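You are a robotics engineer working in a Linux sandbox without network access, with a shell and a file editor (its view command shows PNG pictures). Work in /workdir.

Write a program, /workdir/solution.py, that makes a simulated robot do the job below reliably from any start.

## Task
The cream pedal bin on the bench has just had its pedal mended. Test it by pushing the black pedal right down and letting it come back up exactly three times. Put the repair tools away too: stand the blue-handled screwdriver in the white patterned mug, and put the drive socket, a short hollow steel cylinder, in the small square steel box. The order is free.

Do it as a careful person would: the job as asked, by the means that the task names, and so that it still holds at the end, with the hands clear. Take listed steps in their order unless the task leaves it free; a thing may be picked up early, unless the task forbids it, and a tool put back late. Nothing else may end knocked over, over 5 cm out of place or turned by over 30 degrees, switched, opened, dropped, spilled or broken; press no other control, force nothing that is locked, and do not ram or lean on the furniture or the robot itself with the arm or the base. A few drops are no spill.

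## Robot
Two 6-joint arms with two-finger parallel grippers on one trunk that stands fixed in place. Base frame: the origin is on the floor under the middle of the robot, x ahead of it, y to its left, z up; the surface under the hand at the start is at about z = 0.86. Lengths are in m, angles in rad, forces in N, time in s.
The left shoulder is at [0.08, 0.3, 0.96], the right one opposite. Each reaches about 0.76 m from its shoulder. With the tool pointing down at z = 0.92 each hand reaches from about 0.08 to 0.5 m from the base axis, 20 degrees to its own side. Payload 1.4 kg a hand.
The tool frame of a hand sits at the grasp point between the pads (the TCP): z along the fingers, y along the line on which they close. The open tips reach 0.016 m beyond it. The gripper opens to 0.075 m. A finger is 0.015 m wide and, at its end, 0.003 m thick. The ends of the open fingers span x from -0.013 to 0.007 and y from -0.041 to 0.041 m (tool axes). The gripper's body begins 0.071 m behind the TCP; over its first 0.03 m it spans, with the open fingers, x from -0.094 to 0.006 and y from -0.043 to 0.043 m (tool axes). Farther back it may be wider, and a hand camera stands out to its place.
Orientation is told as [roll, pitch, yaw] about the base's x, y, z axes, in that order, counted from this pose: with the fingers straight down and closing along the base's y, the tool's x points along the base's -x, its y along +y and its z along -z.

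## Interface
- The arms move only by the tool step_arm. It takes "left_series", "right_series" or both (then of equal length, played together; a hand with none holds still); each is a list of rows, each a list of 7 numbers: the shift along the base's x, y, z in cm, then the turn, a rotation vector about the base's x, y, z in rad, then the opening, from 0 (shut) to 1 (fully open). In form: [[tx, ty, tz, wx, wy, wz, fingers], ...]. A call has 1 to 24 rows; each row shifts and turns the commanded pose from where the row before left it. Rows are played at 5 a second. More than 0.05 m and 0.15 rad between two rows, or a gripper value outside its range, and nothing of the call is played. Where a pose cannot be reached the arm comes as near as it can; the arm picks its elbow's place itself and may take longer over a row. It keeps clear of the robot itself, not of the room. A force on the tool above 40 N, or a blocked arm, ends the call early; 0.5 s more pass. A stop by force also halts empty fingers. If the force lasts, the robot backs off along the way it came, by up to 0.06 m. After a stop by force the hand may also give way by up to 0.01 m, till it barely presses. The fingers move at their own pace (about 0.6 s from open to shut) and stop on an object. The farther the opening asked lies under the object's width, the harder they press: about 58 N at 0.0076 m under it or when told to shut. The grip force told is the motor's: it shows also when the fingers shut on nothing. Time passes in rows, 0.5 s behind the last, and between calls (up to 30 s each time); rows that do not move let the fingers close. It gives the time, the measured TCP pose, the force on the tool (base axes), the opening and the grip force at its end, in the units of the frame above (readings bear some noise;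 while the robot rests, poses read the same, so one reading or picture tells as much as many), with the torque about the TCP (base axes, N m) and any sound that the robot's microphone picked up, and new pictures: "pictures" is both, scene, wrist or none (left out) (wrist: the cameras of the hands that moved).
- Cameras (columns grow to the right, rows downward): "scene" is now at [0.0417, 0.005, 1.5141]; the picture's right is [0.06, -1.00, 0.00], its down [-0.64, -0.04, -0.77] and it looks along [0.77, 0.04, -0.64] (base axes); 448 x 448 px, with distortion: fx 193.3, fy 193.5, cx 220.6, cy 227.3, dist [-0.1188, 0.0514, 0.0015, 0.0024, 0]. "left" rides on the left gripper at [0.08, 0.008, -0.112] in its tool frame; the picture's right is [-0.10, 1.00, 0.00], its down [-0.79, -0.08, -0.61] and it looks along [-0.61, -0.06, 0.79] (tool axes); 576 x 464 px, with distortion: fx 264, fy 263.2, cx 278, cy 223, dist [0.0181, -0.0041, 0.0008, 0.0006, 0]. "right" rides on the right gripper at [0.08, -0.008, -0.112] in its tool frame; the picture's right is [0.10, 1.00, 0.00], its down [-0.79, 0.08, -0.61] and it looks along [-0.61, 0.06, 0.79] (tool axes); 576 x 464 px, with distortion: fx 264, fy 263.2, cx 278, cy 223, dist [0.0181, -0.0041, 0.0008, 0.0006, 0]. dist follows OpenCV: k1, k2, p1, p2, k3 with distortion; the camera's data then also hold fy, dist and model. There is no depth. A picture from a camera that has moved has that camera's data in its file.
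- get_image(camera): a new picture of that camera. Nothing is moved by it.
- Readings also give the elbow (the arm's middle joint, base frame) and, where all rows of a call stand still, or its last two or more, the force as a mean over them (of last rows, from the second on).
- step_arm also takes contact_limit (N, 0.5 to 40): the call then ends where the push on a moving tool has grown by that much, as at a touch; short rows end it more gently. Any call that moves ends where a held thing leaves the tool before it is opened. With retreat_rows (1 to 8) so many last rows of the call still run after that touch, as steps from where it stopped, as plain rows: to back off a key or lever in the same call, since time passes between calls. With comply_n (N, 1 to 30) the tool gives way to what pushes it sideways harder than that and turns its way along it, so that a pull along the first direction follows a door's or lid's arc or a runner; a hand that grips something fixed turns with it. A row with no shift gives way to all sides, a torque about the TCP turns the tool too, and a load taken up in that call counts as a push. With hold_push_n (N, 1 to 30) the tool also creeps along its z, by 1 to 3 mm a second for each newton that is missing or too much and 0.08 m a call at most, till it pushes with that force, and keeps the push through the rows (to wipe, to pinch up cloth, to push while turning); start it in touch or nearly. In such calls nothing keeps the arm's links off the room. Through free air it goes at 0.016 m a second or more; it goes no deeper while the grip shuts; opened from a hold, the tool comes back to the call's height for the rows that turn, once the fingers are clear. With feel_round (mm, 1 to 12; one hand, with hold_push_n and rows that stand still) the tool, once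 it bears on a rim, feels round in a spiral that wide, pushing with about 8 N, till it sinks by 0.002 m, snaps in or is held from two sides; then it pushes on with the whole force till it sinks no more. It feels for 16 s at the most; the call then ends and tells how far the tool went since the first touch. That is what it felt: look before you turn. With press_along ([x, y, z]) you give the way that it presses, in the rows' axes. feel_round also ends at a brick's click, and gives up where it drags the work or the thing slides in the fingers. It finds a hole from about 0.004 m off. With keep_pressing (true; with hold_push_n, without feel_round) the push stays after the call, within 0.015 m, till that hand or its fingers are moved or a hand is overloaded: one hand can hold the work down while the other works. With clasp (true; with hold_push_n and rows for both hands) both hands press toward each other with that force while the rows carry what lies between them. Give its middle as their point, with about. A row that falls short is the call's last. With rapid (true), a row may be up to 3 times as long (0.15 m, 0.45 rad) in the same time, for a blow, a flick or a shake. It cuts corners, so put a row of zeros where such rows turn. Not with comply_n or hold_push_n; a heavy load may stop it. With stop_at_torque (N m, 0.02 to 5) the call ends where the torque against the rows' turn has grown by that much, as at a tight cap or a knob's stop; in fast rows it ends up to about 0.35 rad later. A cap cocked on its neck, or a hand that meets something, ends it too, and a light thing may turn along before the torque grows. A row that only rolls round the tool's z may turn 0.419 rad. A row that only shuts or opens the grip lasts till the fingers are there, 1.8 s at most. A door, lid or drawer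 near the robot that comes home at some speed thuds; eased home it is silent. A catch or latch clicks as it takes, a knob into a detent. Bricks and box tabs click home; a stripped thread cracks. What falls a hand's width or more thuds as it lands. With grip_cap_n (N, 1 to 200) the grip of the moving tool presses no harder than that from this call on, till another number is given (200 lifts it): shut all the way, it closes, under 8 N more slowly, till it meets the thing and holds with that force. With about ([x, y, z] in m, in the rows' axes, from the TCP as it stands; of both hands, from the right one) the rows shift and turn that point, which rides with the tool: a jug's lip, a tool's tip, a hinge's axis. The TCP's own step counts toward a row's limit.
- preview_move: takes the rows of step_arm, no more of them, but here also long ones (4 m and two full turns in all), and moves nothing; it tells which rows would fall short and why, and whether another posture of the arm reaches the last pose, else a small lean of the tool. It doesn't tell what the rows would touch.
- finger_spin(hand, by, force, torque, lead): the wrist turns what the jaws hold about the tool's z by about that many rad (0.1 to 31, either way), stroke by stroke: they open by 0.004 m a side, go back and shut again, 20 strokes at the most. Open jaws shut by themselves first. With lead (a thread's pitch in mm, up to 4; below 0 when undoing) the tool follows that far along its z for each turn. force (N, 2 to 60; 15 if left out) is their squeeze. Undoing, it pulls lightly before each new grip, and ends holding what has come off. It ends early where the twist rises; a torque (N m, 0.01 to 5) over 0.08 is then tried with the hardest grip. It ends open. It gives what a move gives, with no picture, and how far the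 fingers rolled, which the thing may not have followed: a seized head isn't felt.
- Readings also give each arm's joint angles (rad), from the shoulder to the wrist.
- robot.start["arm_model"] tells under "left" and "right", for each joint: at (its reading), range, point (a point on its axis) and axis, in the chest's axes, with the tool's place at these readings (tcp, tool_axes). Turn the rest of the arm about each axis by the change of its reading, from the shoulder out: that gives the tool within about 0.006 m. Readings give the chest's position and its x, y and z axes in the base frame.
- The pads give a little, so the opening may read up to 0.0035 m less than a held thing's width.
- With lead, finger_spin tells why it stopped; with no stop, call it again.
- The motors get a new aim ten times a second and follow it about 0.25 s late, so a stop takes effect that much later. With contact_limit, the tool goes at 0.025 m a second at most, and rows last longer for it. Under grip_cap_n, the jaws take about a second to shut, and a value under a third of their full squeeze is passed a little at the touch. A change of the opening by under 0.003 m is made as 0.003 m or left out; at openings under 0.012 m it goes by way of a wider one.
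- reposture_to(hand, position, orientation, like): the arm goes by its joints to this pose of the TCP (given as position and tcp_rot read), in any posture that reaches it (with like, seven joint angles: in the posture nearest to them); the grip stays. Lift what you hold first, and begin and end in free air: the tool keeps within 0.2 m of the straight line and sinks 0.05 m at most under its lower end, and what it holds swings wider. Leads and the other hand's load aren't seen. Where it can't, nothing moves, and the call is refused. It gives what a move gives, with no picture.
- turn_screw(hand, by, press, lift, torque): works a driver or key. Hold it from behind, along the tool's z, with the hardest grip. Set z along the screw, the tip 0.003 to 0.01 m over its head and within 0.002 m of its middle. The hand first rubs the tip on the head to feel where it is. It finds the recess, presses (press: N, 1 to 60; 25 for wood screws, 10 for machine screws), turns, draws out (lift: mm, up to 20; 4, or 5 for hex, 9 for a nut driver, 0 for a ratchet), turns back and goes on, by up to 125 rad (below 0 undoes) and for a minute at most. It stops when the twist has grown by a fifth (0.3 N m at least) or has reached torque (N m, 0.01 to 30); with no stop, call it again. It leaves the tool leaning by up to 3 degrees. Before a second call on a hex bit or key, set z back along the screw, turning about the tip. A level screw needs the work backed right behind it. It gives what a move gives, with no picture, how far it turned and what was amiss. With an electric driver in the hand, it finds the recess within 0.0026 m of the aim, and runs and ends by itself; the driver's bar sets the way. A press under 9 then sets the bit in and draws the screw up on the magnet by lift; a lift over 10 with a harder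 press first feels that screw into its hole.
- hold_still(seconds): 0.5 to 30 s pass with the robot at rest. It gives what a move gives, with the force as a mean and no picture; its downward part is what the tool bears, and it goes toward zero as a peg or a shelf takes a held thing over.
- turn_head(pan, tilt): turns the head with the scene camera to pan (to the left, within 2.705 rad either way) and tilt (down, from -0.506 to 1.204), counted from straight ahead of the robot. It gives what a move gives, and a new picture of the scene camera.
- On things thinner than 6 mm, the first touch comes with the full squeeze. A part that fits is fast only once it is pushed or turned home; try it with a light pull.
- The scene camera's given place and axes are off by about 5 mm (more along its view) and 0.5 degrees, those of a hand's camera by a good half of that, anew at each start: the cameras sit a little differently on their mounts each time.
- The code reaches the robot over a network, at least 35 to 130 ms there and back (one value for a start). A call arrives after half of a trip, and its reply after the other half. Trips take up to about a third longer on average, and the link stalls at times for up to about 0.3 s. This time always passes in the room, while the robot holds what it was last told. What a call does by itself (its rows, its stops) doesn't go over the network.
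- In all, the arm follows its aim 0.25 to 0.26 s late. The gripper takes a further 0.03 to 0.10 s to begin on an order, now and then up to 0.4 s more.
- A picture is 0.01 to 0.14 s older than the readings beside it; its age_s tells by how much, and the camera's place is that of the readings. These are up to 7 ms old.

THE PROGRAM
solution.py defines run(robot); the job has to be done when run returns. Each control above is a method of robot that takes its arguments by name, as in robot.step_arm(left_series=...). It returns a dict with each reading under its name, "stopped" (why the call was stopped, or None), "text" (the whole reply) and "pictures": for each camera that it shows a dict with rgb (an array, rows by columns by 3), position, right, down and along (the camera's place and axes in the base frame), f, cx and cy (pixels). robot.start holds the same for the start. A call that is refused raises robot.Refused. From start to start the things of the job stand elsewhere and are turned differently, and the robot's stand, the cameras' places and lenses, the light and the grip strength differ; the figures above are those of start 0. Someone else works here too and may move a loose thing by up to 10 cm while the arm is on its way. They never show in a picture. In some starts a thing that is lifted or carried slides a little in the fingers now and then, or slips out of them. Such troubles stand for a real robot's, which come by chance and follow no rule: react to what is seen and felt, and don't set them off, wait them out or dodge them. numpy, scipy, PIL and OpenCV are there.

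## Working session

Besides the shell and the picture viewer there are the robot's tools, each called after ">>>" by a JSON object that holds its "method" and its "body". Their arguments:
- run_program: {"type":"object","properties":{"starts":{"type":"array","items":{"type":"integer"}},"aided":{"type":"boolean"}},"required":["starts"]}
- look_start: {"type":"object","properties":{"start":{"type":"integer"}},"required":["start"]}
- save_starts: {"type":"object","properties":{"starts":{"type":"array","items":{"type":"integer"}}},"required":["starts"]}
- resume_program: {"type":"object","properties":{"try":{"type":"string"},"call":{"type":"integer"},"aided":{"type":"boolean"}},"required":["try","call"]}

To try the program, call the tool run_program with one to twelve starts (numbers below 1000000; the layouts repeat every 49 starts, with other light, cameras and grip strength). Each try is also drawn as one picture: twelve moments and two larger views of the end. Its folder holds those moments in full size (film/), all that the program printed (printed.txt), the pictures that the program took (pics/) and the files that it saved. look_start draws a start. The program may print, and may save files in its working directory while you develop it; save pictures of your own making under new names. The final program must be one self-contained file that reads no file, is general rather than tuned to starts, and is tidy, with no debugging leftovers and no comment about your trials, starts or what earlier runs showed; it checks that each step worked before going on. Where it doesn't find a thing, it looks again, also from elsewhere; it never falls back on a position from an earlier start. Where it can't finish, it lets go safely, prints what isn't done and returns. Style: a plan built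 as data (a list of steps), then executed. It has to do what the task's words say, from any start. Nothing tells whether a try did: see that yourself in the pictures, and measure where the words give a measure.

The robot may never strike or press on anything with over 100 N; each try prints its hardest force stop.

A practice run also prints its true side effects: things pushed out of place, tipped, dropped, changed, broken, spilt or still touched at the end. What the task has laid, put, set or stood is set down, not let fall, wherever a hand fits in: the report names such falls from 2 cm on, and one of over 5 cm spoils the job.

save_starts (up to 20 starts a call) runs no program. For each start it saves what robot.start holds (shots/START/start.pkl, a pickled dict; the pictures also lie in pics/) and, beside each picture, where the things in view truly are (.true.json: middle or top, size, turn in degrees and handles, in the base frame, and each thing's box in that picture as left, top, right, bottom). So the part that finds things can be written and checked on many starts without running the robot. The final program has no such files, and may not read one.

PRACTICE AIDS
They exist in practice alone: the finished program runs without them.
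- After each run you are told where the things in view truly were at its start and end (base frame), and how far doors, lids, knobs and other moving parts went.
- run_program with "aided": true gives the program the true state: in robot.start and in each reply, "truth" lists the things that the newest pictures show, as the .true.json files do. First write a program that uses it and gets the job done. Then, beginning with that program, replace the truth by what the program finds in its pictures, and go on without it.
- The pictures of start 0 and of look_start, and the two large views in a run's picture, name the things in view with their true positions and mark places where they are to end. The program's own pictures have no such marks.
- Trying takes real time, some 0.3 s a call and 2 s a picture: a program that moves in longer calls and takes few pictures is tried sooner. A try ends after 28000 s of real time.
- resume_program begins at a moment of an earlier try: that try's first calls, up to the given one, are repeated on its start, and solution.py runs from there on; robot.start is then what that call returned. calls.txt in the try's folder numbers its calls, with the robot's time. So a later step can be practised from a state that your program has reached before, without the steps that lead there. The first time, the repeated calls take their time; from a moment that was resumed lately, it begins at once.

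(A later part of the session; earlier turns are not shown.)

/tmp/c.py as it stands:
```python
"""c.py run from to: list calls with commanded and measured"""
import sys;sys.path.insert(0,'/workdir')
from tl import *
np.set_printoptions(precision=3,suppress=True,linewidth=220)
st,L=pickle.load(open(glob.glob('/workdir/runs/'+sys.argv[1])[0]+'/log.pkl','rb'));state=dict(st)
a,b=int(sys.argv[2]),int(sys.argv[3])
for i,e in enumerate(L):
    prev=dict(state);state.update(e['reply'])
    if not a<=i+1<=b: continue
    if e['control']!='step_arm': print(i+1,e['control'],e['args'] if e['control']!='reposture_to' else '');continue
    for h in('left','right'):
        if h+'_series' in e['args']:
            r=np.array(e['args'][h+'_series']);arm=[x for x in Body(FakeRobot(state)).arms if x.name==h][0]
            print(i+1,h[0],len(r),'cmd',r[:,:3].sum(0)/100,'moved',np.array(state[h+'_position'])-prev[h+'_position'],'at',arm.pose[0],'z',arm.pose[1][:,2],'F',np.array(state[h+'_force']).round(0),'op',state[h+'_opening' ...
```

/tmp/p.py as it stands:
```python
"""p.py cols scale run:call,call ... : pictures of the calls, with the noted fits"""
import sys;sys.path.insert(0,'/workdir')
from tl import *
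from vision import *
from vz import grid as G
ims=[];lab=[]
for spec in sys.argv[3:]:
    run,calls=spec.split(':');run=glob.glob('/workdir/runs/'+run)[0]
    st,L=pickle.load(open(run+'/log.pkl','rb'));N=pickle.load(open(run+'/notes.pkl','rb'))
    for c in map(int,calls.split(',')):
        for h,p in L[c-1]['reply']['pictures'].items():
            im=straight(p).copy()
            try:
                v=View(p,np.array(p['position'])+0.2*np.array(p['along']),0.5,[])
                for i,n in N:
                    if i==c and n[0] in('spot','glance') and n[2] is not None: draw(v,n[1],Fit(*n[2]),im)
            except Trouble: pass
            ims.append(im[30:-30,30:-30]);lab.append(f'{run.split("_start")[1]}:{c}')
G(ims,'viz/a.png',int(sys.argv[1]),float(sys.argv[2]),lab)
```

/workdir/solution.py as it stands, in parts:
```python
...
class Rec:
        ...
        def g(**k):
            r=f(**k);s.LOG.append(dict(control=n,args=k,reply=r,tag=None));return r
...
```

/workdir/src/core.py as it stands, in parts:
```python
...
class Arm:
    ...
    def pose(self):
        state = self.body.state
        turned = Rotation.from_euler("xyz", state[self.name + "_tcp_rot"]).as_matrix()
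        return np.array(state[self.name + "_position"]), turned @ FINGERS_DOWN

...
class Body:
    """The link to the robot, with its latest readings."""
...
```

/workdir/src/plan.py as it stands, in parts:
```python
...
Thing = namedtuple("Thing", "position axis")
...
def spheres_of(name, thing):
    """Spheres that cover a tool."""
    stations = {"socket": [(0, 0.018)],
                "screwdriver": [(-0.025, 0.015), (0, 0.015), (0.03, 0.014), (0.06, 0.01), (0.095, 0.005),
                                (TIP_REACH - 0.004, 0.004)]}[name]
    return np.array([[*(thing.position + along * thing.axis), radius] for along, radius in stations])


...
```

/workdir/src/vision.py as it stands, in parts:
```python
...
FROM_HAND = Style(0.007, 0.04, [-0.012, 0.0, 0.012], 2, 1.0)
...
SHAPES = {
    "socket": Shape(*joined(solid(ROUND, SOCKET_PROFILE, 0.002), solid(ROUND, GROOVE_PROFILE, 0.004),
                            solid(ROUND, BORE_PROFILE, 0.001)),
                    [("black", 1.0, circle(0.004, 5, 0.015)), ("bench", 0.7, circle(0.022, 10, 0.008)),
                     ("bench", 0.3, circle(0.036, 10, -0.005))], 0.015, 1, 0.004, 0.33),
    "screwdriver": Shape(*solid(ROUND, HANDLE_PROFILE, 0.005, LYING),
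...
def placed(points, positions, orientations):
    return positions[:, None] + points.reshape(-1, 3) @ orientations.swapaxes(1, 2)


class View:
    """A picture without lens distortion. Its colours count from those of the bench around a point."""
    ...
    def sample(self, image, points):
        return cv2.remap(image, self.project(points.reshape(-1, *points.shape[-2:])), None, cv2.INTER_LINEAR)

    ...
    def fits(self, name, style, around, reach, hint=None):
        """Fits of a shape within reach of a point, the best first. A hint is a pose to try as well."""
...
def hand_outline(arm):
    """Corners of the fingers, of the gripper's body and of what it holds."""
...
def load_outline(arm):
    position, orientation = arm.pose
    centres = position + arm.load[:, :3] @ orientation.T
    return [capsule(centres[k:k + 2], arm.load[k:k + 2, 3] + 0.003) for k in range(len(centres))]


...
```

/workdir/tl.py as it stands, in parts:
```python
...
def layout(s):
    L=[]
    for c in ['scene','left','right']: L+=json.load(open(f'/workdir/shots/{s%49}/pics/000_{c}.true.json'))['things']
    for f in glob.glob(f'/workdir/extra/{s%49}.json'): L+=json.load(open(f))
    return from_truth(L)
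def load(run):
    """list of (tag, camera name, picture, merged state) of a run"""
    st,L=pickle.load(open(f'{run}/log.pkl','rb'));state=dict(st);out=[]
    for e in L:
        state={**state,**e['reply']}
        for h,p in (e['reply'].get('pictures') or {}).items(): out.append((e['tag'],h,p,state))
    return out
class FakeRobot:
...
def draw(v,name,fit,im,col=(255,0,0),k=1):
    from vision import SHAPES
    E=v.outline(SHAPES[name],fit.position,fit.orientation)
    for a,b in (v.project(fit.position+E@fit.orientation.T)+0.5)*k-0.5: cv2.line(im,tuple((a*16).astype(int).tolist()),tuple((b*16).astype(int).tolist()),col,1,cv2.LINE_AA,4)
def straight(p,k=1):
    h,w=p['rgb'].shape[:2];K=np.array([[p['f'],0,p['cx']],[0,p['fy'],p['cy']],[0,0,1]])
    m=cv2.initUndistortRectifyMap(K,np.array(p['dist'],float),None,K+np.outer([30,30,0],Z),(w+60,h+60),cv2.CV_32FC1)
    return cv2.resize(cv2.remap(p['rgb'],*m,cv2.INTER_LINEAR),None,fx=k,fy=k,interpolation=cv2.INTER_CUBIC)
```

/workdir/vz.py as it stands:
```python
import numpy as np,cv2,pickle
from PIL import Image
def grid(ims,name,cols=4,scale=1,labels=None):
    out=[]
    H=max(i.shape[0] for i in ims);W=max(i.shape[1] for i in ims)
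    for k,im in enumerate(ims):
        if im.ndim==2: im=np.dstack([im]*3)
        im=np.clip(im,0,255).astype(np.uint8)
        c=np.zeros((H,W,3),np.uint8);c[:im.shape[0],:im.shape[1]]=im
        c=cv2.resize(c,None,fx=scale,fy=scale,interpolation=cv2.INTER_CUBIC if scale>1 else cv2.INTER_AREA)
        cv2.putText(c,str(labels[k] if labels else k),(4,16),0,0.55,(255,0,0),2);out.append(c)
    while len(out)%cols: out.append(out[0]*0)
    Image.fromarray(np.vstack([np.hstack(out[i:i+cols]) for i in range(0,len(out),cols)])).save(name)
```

View /workdir/runs/025_start6/film.png

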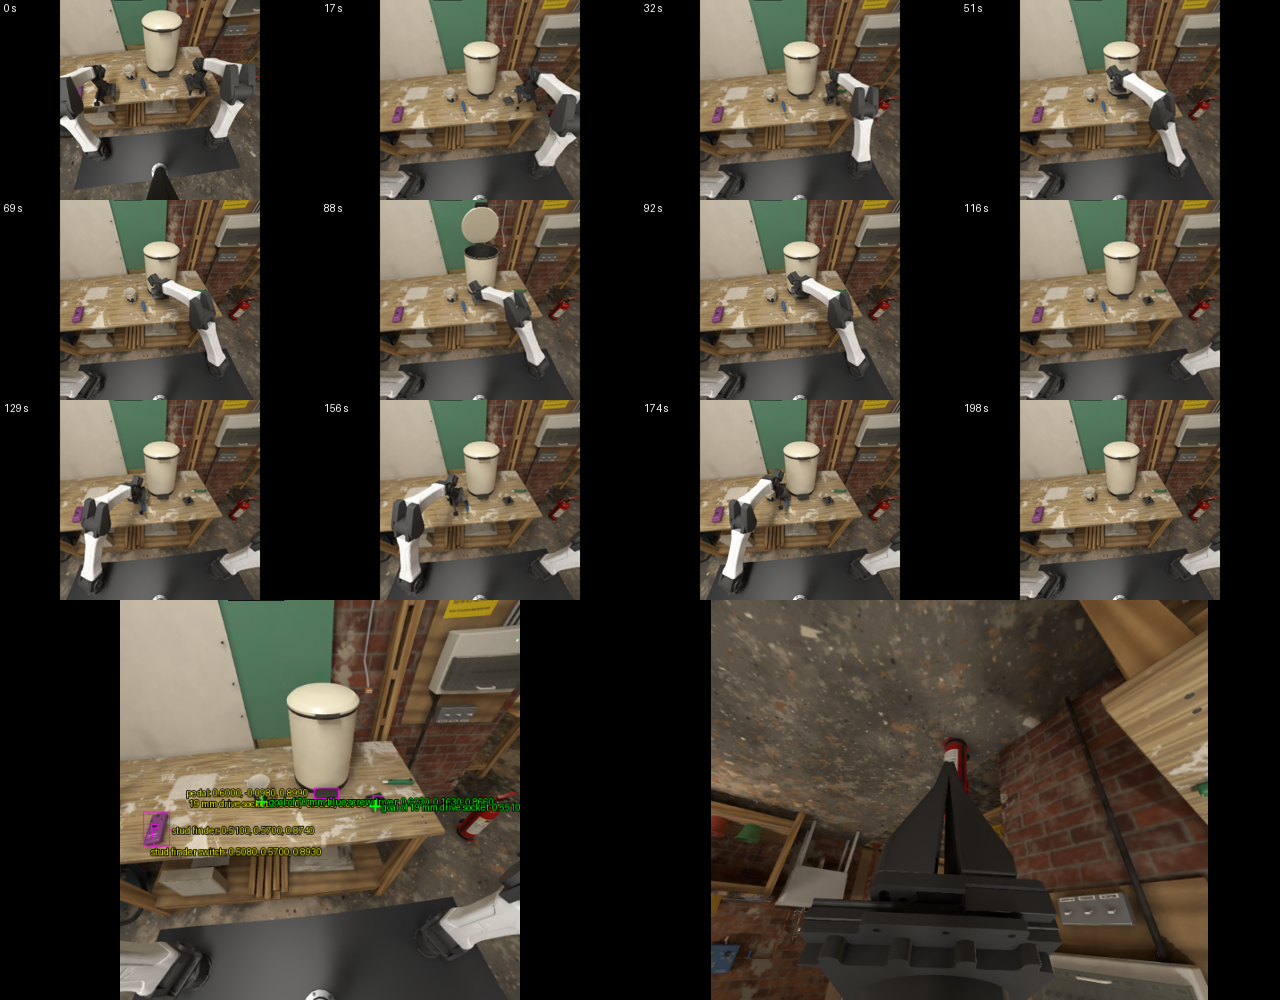

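```bash
cd /workdir && python /tmp/c.py 025_start27 101 146; echo; python /tmp/c.py 025_start26 86 118;  python /tmp/p.py 4 0.8 025_start27:107,108,111,123 025_start26:88,98,110,101 025_start19:108,111,124,129
```

```text
101 r 7 cmd [ 0.006 -0.011 -0.05 ] moved [ 0.007 -0.011 -0.046] at [ 0.509 -0.201  0.882] z [ 0.179 -0.236 -0.955] F [0. 1. 2.] op 0.06  
102 r 2 cmd [0. 0. 0.] moved [-0.    -0.001 -0.002] at [ 0.509 -0.201  0.88 ] z [ 0.174 -0.237 -0.956] F [1. 1. 3.] op 0.0281  
103 r 4 cmd [0.    0.    0.045] moved [-0.004 -0.003  0.029] at [ 0.505 -0.204  0.909] z [ 0.142 -0.252 -0.957] F [-1.  1. -4.] op 0.0281  
104 get_image {'camera': 'scene'}
105 r 24 cmd [ 0.118 -0.06   0.147] moved [ 0.12  -0.059  0.14 ] at [ 0.625 -0.263  1.048] z [ 0.825  0.01  -0.565] F [ 2. -0. -2.] op 0.0281  
106 r 13 cmd [ 0.031 -0.097 -0.016] moved [ 0.03  -0.098  0.   ] at [ 0.654 -0.361  1.049] z [ 0.891 -0.153 -0.428] F [2. 0. 1.] op 0.0281  
107 get_image {'camera': 'right'}
108 get_image {'camera': 'right'}
109 r 13 cmd [ 0.003 -0.038  0.088] moved [ 0.002 -0.04   0.085] at [ 0.656 -0.401  1.133] z [ 0.889 -0.154 -0.432] F [-8.  0. -5.] op 0.0281  
110 r 2 cmd [ 0.009  0.001 -0.008] moved [ 0.008  0.001 -0.007] at [ 0.664 -0.4    1.127] z [ 0.889 -0.149 -0.434] F [-7.  1. -5.] op 0.0281  
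111 get_image {'camera': 'scene'}
112 r 4 cmd [ 0.006 -0.001 -0.029] moved [ 0.009  0.    -0.04 ] at [ 0.674 -0.399  1.086] z [ 0.879 -0.148 -0.453] F [ 6. -1.  2.] op 0.0281  
113 r 4 cmd [ 0.006 -0.001 -0.029] moved [ 0.004  0.    -0.031] at [ 0.677 -0.399  1.055] z [ 0.873 -0.147 -0.466] F [ 7. -1.  2.] op 0.0281  
114 r 4 cmd [ 0.006 -0.001 -0.029] moved [ 0.006 -0.002 -0.019] at [ 0.683 -0.401  1.036] z [ 0.884 -0.148 -0.444] F [ 5. -1.  2.] op 0.0281  
115 r 1 cmd [-0.002  0.     0.008] moved [-0.002 -0.    -0.002] at [ 0.681 -0.401  1.034] z [ 0.876 -0.149 -0.459] F [-8.  1. -4.] op 0.0281  
116 r 4 cmd [0.   0.   0.06] moved [0.003 0.001 0.071] at [ 0.683 -0.4    1.105] z [ 0.888 -0.149 -0.435] F [-10.   2.  -7.] op 0.0281  
117 get_image {'camera': 'scene'}
118 r 10 cmd [-0.04   0.065 -0.071] moved [-0.038  0.067 -0.068] at [ 0.645 -0.333  1.037] z [ 0.737  0.1   -0.669] F [-2.  0. -1.] op 0.0281  
119 get_image {'camera': 'right'}
120 get_image {'camera': 'right'}
121 r 9 cmd [ 0.014 -0.065  0.094] moved [ 0.015 -0.065  0.081] at [ 0.66  -0.398  1.119] z [ 0.925 -0.152 -0.348] F [ 5. -2.  1.] op 0.0281  
122 r 2 cmd [ 0.003 -0.003  0.002] moved [-0.    -0.003  0.009] at [ 0.66  -0.4    1.128] z [ 0.928 -0.154 -0.339] F [-10.   3.  -6.] op 0.0281  
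123 get_image {'camera': 'scene'}
124 r 4 cmd [ 0.006 -0.001 -0.029] moved [ 0.006 -0.001 -0.022] at [ 0.666 -0.401  1.105] z [ 0.93  -0.155 -0.332] F [1. 1. 0.] op 0.0281  
125 r 4 cmd [ 0.006 -0.001 -0.029] moved [ 0.006 -0.001 -0.03 ] at [ 0.671 -0.402  1.075] z [ 0.93  -0.154 -0.335] F [ 4. -1.  3.] op 0.0281  
126 r 4 cmd [ 0.006 -0.001 -0.029] moved [ 0.004 -0.001 -0.03 ] at [ 0.675 -0.403  1.045] z [ 0.925 -0.154 -0.346] F [-6.  2.  1.] op 0.0281  
127 r 4 cmd [ 0.006 -0.001 -0.028] moved [ 0.01  -0.002 -0.008] at [ 0.686 -0.405  1.037] z [ 0.944 -0.156 -0.292] F [ 2. -0.  3.] op 0.0281  
128 r 1 cmd [-0.003  0.001  0.017] moved [-0.003  0.002 -0.001] at [ 0.683 -0.403  1.036] z [ 0.939 -0.154 -0.308] F [-1.  1. -1.] op 0.0281  
129 r 4 cmd [0.   0.   0.06] moved [-0.003 -0.001  0.048] at [ 0.68  -0.404  1.085] z [ 0.927 -0.154 -0.342] F [-13.   3.  -6.] op 0.0281  
130 get_image {'camera': 'scene'}
131 r 8 cmd [-0.09   0.098 -0.015] moved [-0.086  0.093 -0.016] at [ 0.593 -0.311  1.069] z [ 0.724  0.094 -0.684] F [-2. -0. -3.] op 0.0281  
132 get_image {'camera': 'right'}
133 get_image {'camera': 'right'}
134 r 8 cmd [ 0.07  -0.089  0.052] moved [ 0.063 -0.08   0.062] at [ 0.657 -0.391  1.13 ] z [ 0.92  -0.144 -0.363] F [0. 1. 0.] op 0.0281  
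135 r 2 cmd [ 0.009 -0.007 -0.01 ] moved [ 0.008 -0.009 -0.018] at [ 0.665 -0.4    1.112] z [ 0.914 -0.149 -0.377] F [-4.  1. -3.] op 0.0281  
136 r 1 cmd [0.003 0.002 0.001] moved [0.005 0.001 0.004] at [ 0.67  -0.4    1.117] z [ 0.919 -0.151 -0.365] F [-6.  1. -4.] op 0.0281  
137 r 1 cmd [-0.003  0.002 -0.001] moved [-0.     0.    -0.004] at [ 0.67  -0.399  1.113] z [ 0.917 -0.151 -0.37 ] F [ 4. -0.  1.] op 0.0281  
138 get_image {'camera': 'scene'}
139 r 4 cmd [ 0.006 -0.001 -0.029] moved [ 0.005  0.    -0.029] at [ 0.675 -0.399  1.084] z [ 0.916 -0.149 -0.372] F [-3. -1. -2.] op 0.0281  
140 r 4 cmd [ 0.006 -0.001 -0.029] moved [ 0.005 -0.002 -0.02 ] at [ 0.68  -0.401  1.064] z [ 0.921 -0.15  -0.359] F [ 2. -0.  3.] op 0.0281  
141 r 4 cmd [ 0.006 -0.001 -0.029] moved [ 0.005 -0.    -0.029] at [ 0.685 -0.401  1.035] z [ 0.918 -0.149 -0.368] F [-0.  0.  2.] op 0.0281  
142 r 4 cmd [ 0.003 -0.001 -0.017] moved [ 0.009 -0.001  0.004] at [ 0.693 -0.402  1.039] z [ 0.938 -0.152 -0.31 ] F [0. 0. 5.] op 0.0281  
143 r 1 cmd [-0.003  0.001  0.017] moved [-0.004  0.001 -0.001] at [ 0.689 -0.402  1.038] z [ 0.928 -0.151 -0.342] F [-8.  2. -3.] op 0.0281  
144 r 4 cmd [0.   0.   0.06] moved [-0.003  0.     0.054] at [ 0.687 -0.401  1.091] z [ 0.92  -0.152 -0.36 ] F [-9.  0. -4.] op 0.0281  
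145 r 24 cmd [-0.596 -0.217  0.057] moved [-0.593 -0.214  0.055] at [ 0.094 -0.615  1.146] z [ 0.076 -0.654 -0.753] F [ 1.  3. -6.] op 0.0281  
146 r 10 cmd [-0.235  0.067 -0.143] moved [-0.234  0.065 -0.137] at [-0.14  -0.55   1.009] z [-0.212 -0.263 -0.941] F [ 1. -0. -0.] op 0.0281  

86 l 17 cmd [-0.042  0.204  0.133] moved [-0.044  0.202  0.135] at [0.231 0.729 1.047] z [ 0.406  0.807 -0.429] F [-1. -0.  2.] op 0.0281  
87 get_image {'camera': 'left'}
88 get_image {'camera': 'left'}
89 l 13 cmd [0.063 0.033 0.097] moved [0.062 0.035 0.091] at [0.293 0.764 1.138] z [ 0.462  0.869 -0.179] F [-2. -3. -4.] op 0.0281  
90 l 2 cmd [ 0.004  0.002 -0.003] moved [ 0.003  0.001 -0.005] at [0.296 0.765 1.133] z [ 0.464  0.866 -0.187] F [-2. -3. -2.] op 0.0281  
91 get_image {'camera': 'scene'}
92 l 4 cmd [ 0.    0.   -0.03] moved [ 0.001  0.001 -0.021] at [0.297 0.766 1.112] z [ 0.465  0.869 -0.172] F [0. 1. 2.] op 0.0281  
93 l 1 cmd [0.    0.    0.007] moved [ 0. -0. -0.] at [0.297 0.766 1.112] z [ 0.466  0.867 -0.179] F [-4. -7. -6.] op 0.0281  
94 l 4 cmd [0.   0.   0.06] moved [-0.     0.001  0.064] at [0.297 0.766 1.175] z [ 0.466  0.869 -0.168] F [-2. -4. -5.] op 0.0281  
95 get_image {'camera': 'scene'}
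96 l 13 cmd [-0.066 -0.037 -0.131] moved [-0.067 -0.036 -0.136] at [0.231 0.731 1.04 ] z [ 0.403  0.8   -0.444] F [0. 4. 0.] op 0.0281  
97 get_image {'camera': 'left'}
98 get_image {'camera': 'left'}
99 l 13 cmd [0.094 0.05  0.074] moved [0.095 0.05  0.083] at [0.325 0.78  1.122] z [ 0.461  0.871 -0.169] F [-1. -2.  0.] op 0.0281  
100 l 2 cmd [ 0.002  0.001 -0.011] moved [ 0.002  0.    -0.011] at [0.327 0.78  1.111] z [ 0.463  0.87  -0.171] F [-0.  0.  1.] op 0.0281  
101 get_image {'camera': 'scene'}
102 l 4 cmd [ 0.    0.   -0.03] moved [ 0.001 -0.001 -0.029] at [0.328 0.779 1.082] z [ 0.464  0.87  -0.169] F [0. 0. 0.] op 0.0281  
103 l 4 cmd [ 0.    0.   -0.03] moved [-0.     0.001 -0.03 ] at [0.328 0.78  1.052] z [ 0.464  0.87  -0.169] F [-1.  1.  2.] op 0.0281  
104 l 4 cmd [ 0.    0.   -0.03] moved [ 0.002  0.003 -0.007] at [0.329 0.783 1.044] z [ 0.47   0.877 -0.1  ] F [-0.  0.  3.] op 0.0281  
105 l 1 cmd [0.    0.    0.021] moved [0.001 0.001 0.001] at [0.33  0.783 1.046] z [ 0.468  0.874 -0.127] F [-0.  0. -3.] op 0.0281  
106 l 4 cmd [0.   0.   0.06] moved [-0.001 -0.003  0.041] at [0.329 0.781 1.086] z [ 0.463  0.866 -0.19 ] F [-0. -0. -6.] op 0.0281  
107 get_image {'camera': 'scene'}
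108 l 14 cmd [-0.067 -0.034 -0.054] moved [-0.067 -0.033 -0.052] at [0.262 0.747 1.035] z [ 0.438  0.782 -0.444] F [2. 4. 0.] op 0.0281  
109 get_image {'camera': 'left'}
110 get_image {'camera': 'left'}
111 l 14 cmd [0.038 0.022 0.095] moved [0.039 0.024 0.094] at [0.301 0.771 1.129] z [ 0.459  0.876 -0.15 ] F [2. 4. 0.] op 0.0281  
112 l 2 cmd [-0.    -0.001  0.004] moved [-0.001 -0.001  0.005] at [0.301 0.77  1.133] z [ 0.46   0.877 -0.141] F [-0.  1. -2.] op 0.0281  
113 get_image {'camera': 'scene'}
114 l 4 cmd [ 0.    0.   -0.03] moved [-0.001 -0.002 -0.022] at [0.3   0.768 1.112] z [ 0.46   0.878 -0.132] F [1. 2. 0.] op 0.0281  
115 l 4 cmd [ 0.    0.   -0.03] moved [-0.001 -0.001 -0.026] at [0.299 0.766 1.086] z [ 0.461  0.879 -0.123] F [-0.  0.  2.] op 0.0281  
116 l 1 cmd [0.    0.    0.011] moved [-0.001 -0.    -0.   ] at [0.298 0.766 1.086] z [ 0.46   0.877 -0.137] F [-2. -4. -4.] op 0.0281  
117 l 4 cmd [0.   0.   0.06] moved [0.003 0.003 0.057] at [0.301 0.769 1.143] z [ 0.46   0.877 -0.141] F [ 0.  0. -4.] op 0.0281  
118 l 18 cmd [-0.441 -0.215 -0.152] moved [-0.439 -0.215 -0.141] at [-0.138  0.554  1.002] z [-0.199  0.249 -0.948] F [-1.  2. -2.] op 0.0281  
```

View /workdir/viz/a.png

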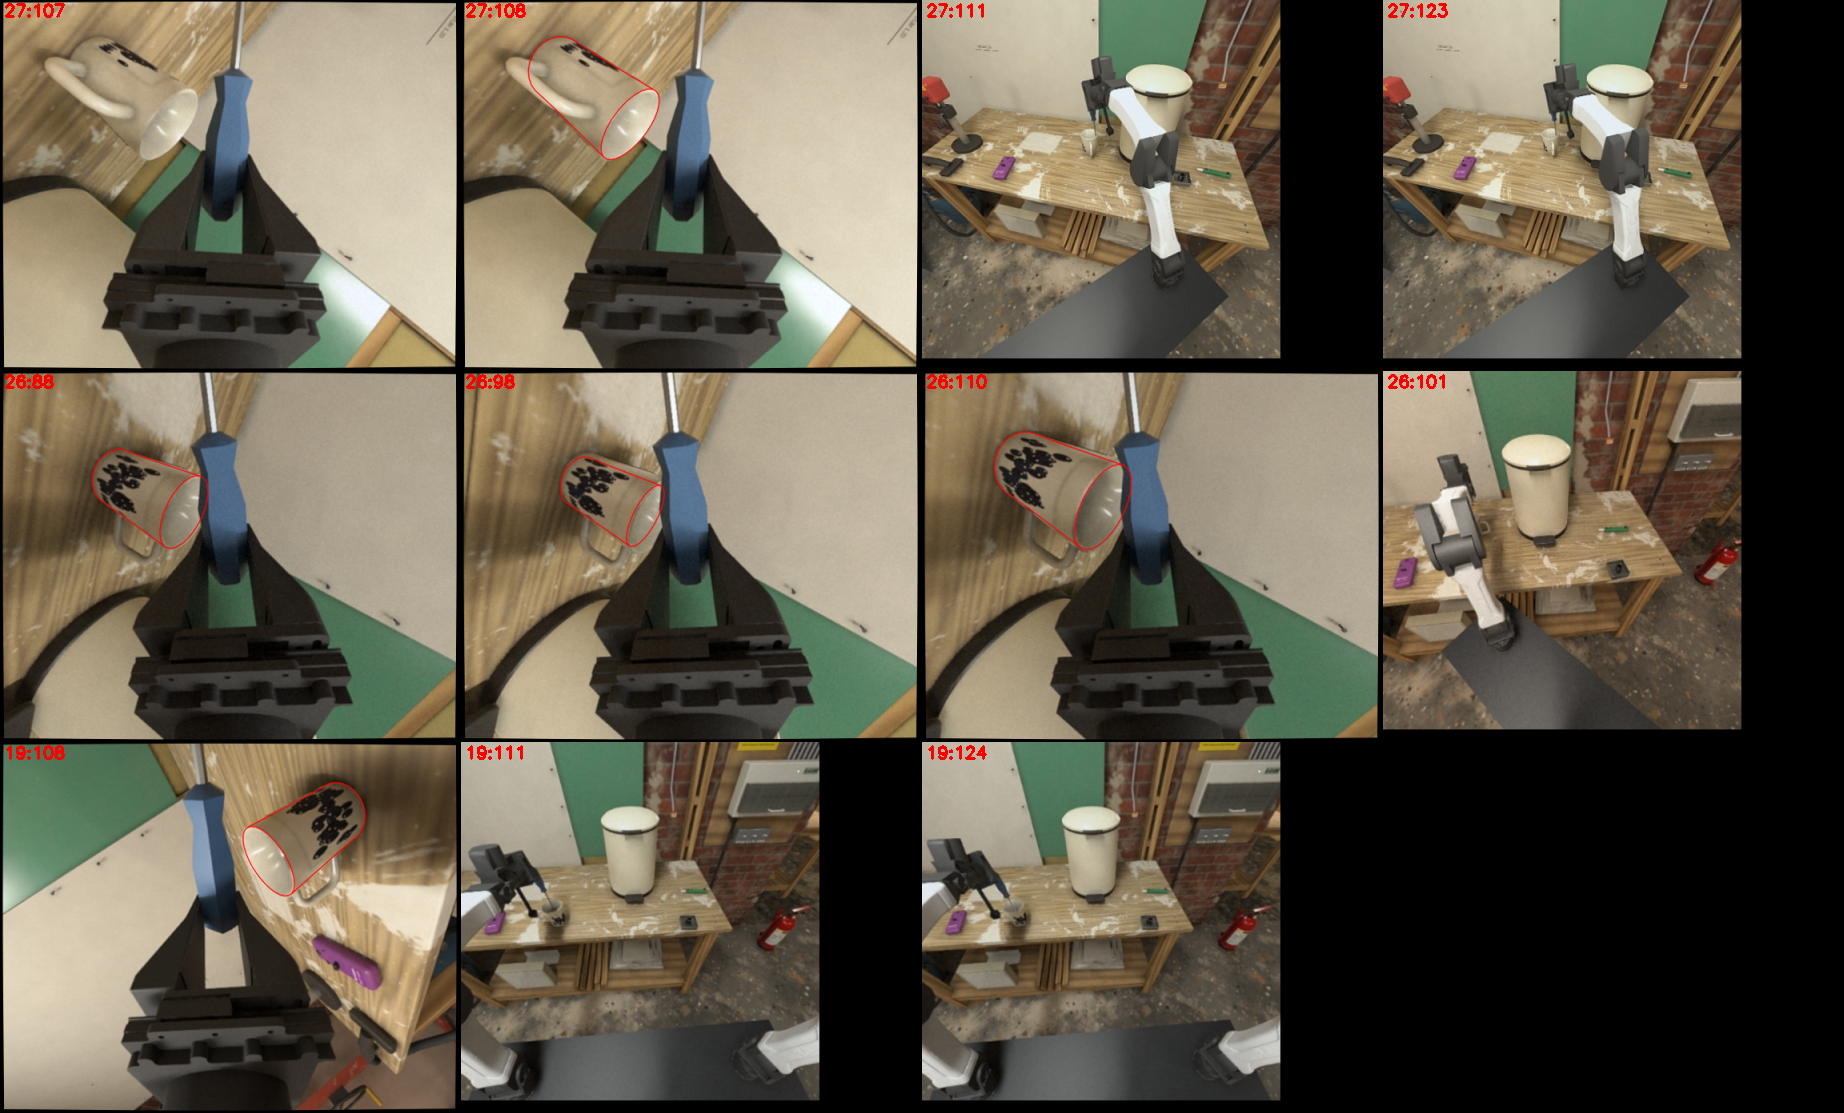

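```bash
cd /workdir && cat > /tmp/lag.py <<'E'
import sys;sys.path.insert(0,'/workdir')
from tl import *
np.set_printoptions(precision=3,suppress=True,linewidth=220)
def aims(st,L):
    state=dict(st);b=Body(FakeRobot(state));aim={a.name:a.pose[0].copy() for a in b.arms};out=[]
    for e in L:
        state={**state,**e['reply']}
        for h in aim:
            if h+'_series' in e['args']:
                aim[h]=aim[h]+np.array(e['args'][h+'_series'])[:,:3].sum(0)/100
                if e['reply']['stopped']: aim[h]=np.array(state[h+'_position'])
            if e['control']=='reposture_to' and e['args']['hand']==h: aim[h]=np.array(e['args']['position'])
        out.append((state,dict(aim)))
    return out
if __name__=='__main__':
  for run in sorted(glob.glob('/workdir/runs/'+sys.argv[1])):
    st,L=pickle.load(open(run+'/log.pkl','rb'));N=pickle.load(open(run+'/notes.pkl','rb'));A=aims(st,L);last=-9;print('\n',run,end='')
    for i,n in N:
        if n[0]=='choice': h=n[2][1];nm=n[1]
        if n[0]=='lower':
            lag=lambda i:1000*(A[i-1][0][h+'_position'][2]-A[i-1][1][h][2])
            if i!=last+1: print('\n  ',nm,i,'start %.0f |'%lag(i-1),end=' ')
            print('%.0f@%.0f'%(lag(i),n[3]*1000),end=' ');last=i
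E
python /tmp/lag.py '025*'
```

```text
 /workdir/runs/025_start0
   box 19 start 4 | 6@8 6@2 11@2 17@1 
   pedal 35 start 10 | 8@4 12@2 17@1 
   pedal 51 start 10 | 10@7 11@2 17@1 22@0 
   pedal 68 start 10 | 8@5 11@1 16@0 22@0 
   relay 108 start -6 | -3@23 -1@18 2@15 3@10 8@9 13@9 
   mug 134 start -15 | -23@74 -25@42 -22@18 -19@15 -19@9 -16@6 -13@3 -10@-0 
 /workdir/runs/025_start19
   box 19 start 0 | 4@9 3@2 5@-2 10@-2 16@-2 
   pedal 38 start 8 | 12@10 12@4 18@4 24@4 
   pedal 55 start 8 | 13@10 13@5 19@4 24@4 
   pedal 72 start 9 | 11@8 13@5 19@4 24@4 
   mug 102 start -15 | -5@99 
   mug 112 start -5 | -4@93 -0@67 0@37 22@37 
   mug 125 start -13 | -16@84 -14@55 -7@33 -2@20 
 /workdir/runs/025_start26
   box 19 start -1 | 2@9 6@6 11@6 
   pedal 33 start 6 | 6@6 10@4 15@3 
   pedal 49 start 5 | 5@6 6@1 12@1 17@0 
   pedal 66 start 5 | 6@6 7@2 13@1 18@0 
   mug 92 start -13 | -4@97 
   mug 102 start -5 | -4@91 -4@60 19@53 
   mug 114 start -18 | -10@99 -5@74 
 /workdir/runs/025_start27
   box 19 start 5 | 5@6 7@1 12@1 18@1 
   pedal 34 start 7 | 7@6 11@4 16@3 
   pedal 50 start 6 | 9@9 15@8 20@8 
   pedal 67 start 6 | 7@7 13@7 18@6 
   relay 86 start -0 | 3@24 3@18 2@11 1@4 7@3 12@3 
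   mug 112 start -6 | -17@80 -19@48 -9@28 
   mug 124 start -10 | -3@105 -3@74 -4@43 16@34 
   mug 139 start -12 | -11@83 -2@62 -2@33 20@35 
 /workdir/runs/025_start43
   box 19 start -0 | 4@11 4@4 7@2 13@2 
   pedal 37 start 9 | 12@9 16@8 21@7 
   pedal 53 start 9 | 13@10 14@6 20@6 25@5 
   pedal 70 start 7 | 11@10 14@7 20@7 
   mug 103 start -23 | -24@71 -23@42 -18@20 -17@15 -16@10 -12@7 -13@0 -8@-0 -5@-4 -2@-6 
 /workdir/runs/025_start6
   box 20 start -1 | 5@14 5@6 6@1 11@1 17@1 
   pedal 36 start 9 | 9@6 11@1 16@1 22@0 
   pedal 53 start 8 | 9@7 13@4 18@4 24@3 
   pedal 70 start 8 | 7@5 9@1 15@1 20@0 
   mug 122 start -20 | -20@85 -15@60 -4@39 
```

```bash
cd /workdir && python /tmp/c.py 025_start0 141 149 | cut -c1-60;python /tmp/c.py 025_start43 112 120 | cut -c1-60; python /tmp/c.py 025_start19 128 136 | cut -c1-60
```

```text
141 l 2 cmd [ 0.     0.    -0.006] moved [ 0.     0.    -0.0
142 l 1 cmd [0.    0.    0.007] moved [-0.  0.  0.] at [0.74
143 get_image {'camera': 'scene'}
144 get_image {'camera': 'left'}
145 l 2 cmd [0. 0. 0.] moved [ 0.    -0.     0.001] at [0.74
146 l 6 cmd [-0.069  0.     0.031] moved [-0.066  0.     0.0
147 get_image {'camera': 'scene'}
148 get_image {'camera': 'left'}
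149 l 15 cmd [-0.458  0.286 -0.047] moved [-0.459  0.289 -0.
112 l 2 cmd [ 0.     0.    -0.006] moved [-0.    -0.001 -0.0
113 l 1 cmd [0.   0.   0.01] moved [-0.001  0.    -0.001] at
114 get_image {'camera': 'scene'}
115 get_image {'camera': 'left'}
116 l 2 cmd [0. 0. 0.] moved [0.001 0.    0.004] at [0.736 0
117 l 6 cmd [-0.069  0.007  0.032] moved [-0.067  0.008  0.0
118 get_image {'camera': 'scene'}
119 get_image {'camera': 'left'}
120 l 15 cmd [-0.448  0.331 -0.039] moved [-0.446  0.332 -0.
128 l 4 cmd [ 0.     0.    -0.018] moved [ 0.    -0.    -0.0
129 l 1 cmd [0.   0.   0.01] moved [-0.002 -0.    -0.002] at
130 get_image {'camera': 'scene'}
131 get_image {'camera': 'left'}
132 l 2 cmd [0. 0. 0.] moved [-0.001  0.001 -0.001] at [0.60
133 l 6 cmd [-0.066 -0.006  0.044] moved [-0.056 -0.007  0.0
134 get_image {'camera': 'scene'}
135 get_image {'camera': 'left'}
136 l 12 cmd [-0.323  0.269 -0.075] moved [-0.327  0.268 -0.
```

```bash
cd /workdir && python /tmp/p.py 4 0.8 025_start0:143,144,147,148 025_start43:114,115,118,119 025_start19:130,131,134,135
```

```text
(no output)
```

View /workdir/viz/a.png

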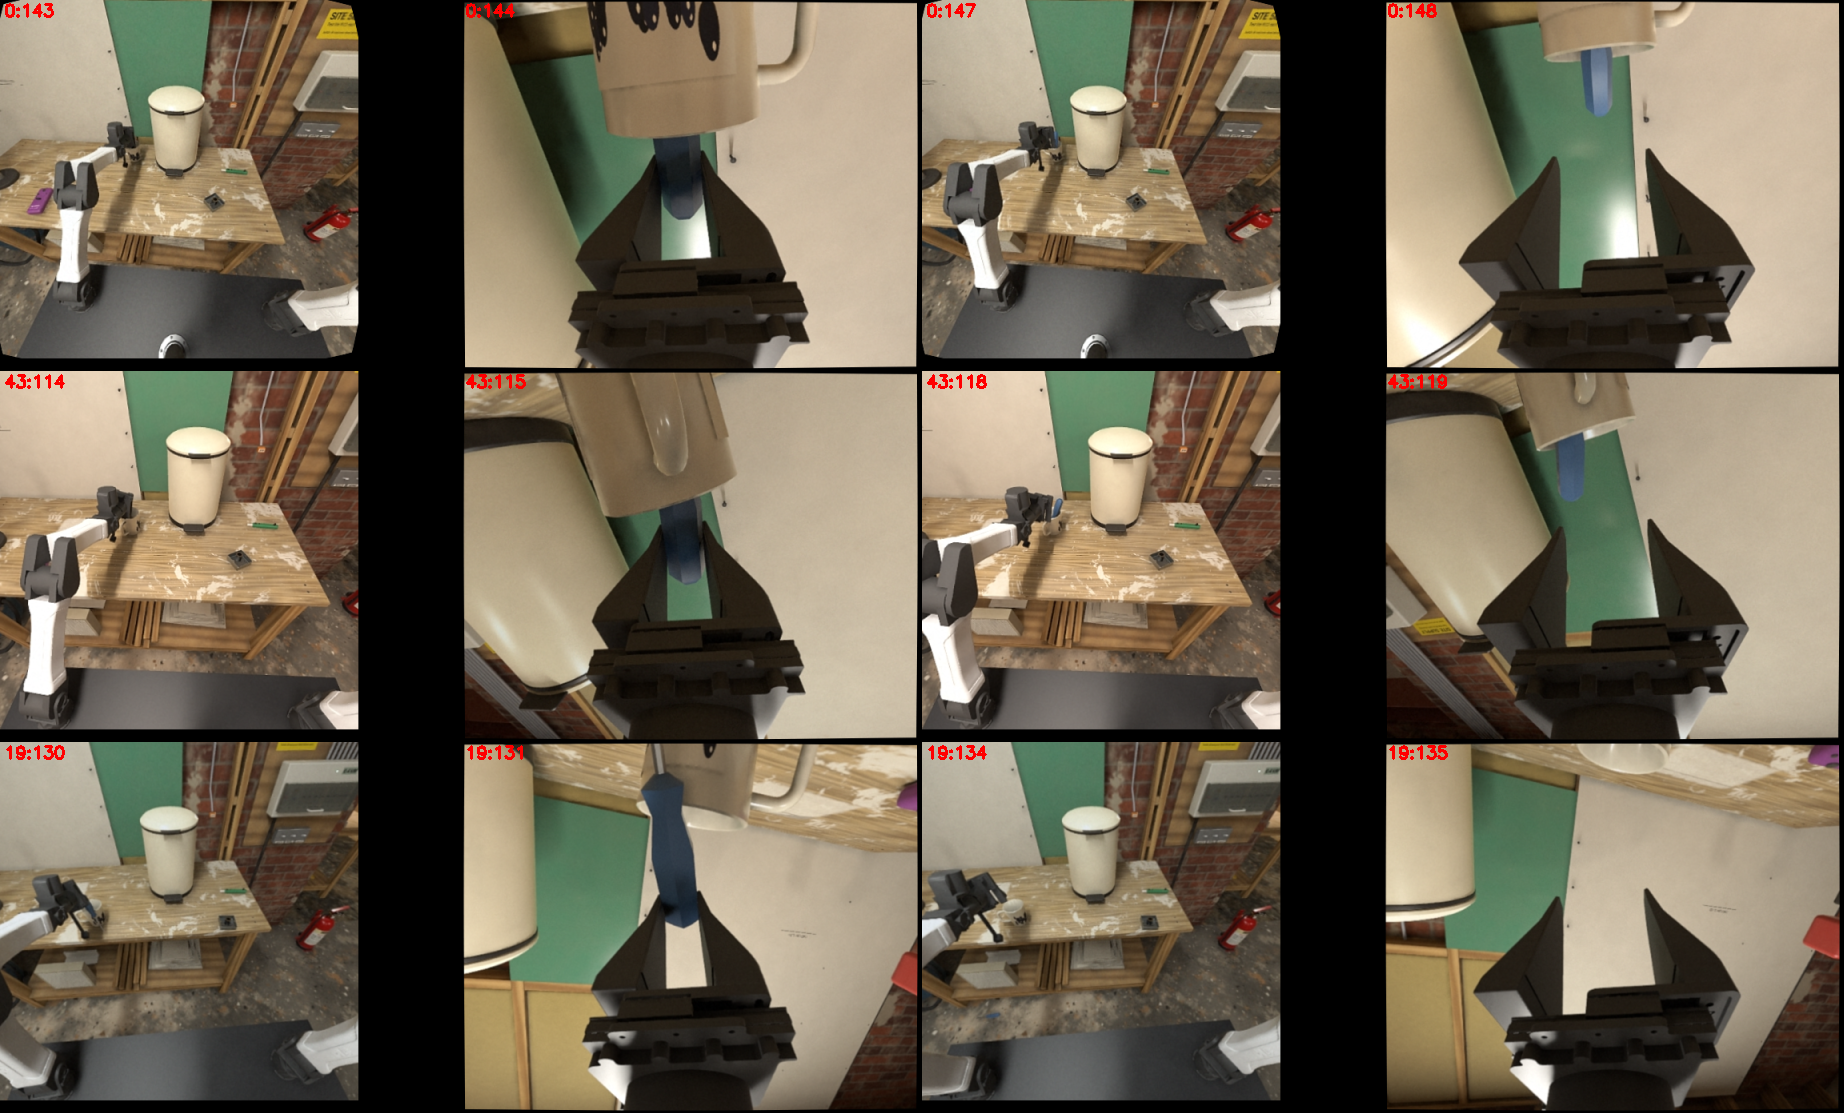

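```bash
cd /workdir && export OMP_NUM_THREADS=1 OPENBLAS_NUM_THREADS=1 && cat > /tmp/mw.py <<'E'
import sys;sys.path.insert(0,'/workdir')
from tl import *
from vision import *
from vz import grid as G
np.set_printoptions(precision=3,suppress=True,linewidth=220)
ims=[];lab=[]
for spec in sys.argv[1:]:
    run,calls=spec.split(':');run=glob.glob('/workdir/runs/'+run)[0];s=int(run.split('start')[1]);T=layout(s)
    st,L=pickle.load(open(run+'/log.pkl','rb'));S=[dict(st)]
    for e in L: S.append({**S[-1],**e['reply']})
    for c in map(int,calls.split(',')):
        (h,p),=L[c-1]['reply']['pictures'].items();arm=[x for x in Body(FakeRobot(S[c])).arms if x.name==h][0]
        arm.load=spheres_of('screwdriver',Thing(np.array([0,0,0.005]),X));m=T['mug'].position
        v=View(p,m,0.1,hand_outline(arm)+load_outline(arm))
        f=v.fits('mug',FROM_HAND,m,0.13);g=v.fits('mug',FROM_HAND._replace(levels=[-0.02,-0.01,0,0.01,0.02],seeds=4),m,0.06)
        print(s,c,[(round(float(x.score),2),(x.position-m)) for x in f[:2]],'|',[(round(float(x.score),2),(x.position-m)) for x in g[:1]],[ (c,round(float(v.sample(v.colours[c],placed(q,g[0].position[None],g[0].orientation[None])).mean()),2)) for c,w,q in SHAPES['mug'].cues])
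        im=straight(p).copy();draw(v,'mug',f[0],im);draw(v,'mug',g[0],im,(0,255,0));ims+=[im,(v.colours['pale']+1)*127];lab+=[f'{s}:{c}']*2
G(ims,'viz/a.png',4,0.7,lab)
E
python /tmp/mw.py 025_start26:88,98,110 025_start43:93,98 025_start0:130
```

```text
26 88 [(0.25, array([0.014, 0.013, 0.009])), (0.25, array([0.024, 0.015, 0.003]))] | [(0.25, array([ 0.05 ,  0.035, -0.035]))] [('pale', 0.9), ('patterned', 1.0), ('wood', 0.39)]
26 98 [(0.21, array([0.02 , 0.018, 0.   ])), (0.15, array([ 0.022,  0.018, -0.009]))] | [(0.23, array([ 0.036,  0.023, -0.015]))] [('pale', 0.83), ('patterned', 1.0), ('wood', 0.65)]
26 110 [(0.28, array([0.013, 0.013, 0.008])), (0.27, array([ 0.033,  0.016, -0.011]))] | [(0.3, array([0.009, 0.011, 0.014]))] [('pale', 0.67), ('patterned', 1.0), ('wood', 0.39)]
43 93 [(0.15, array([ 0.019, -0.005, -0.005])), (0.15, array([ 0.012, -0.003,  0.005]))] | [(0.14, array([ 0.02 , -0.005, -0.007]))] [('pale', 0.25), ('patterned', 0.91), ('wood', 0.8)]
43 98 [(0.38, array([ 0.008, -0.   ,  0.01 ])), (0.37, array([ 0.006, -0.002,  0.012]))] | [(0.38, array([0.008, 0.   , 0.01 ]))] [('pale', 1.0), ('patterned', 0.88), ('wood', 0.58)]
0 130 [(0.44, array([ 0.002, -0.002,  0.01 ])), (0.43, array([ 0.002, -0.002,  0.01 ]))] | [(0.44, array([ 0.003, -0.002,  0.01 ]))] [('pale', 0.93), ('patterned', 1.0), ('wood', 0.88)]
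```

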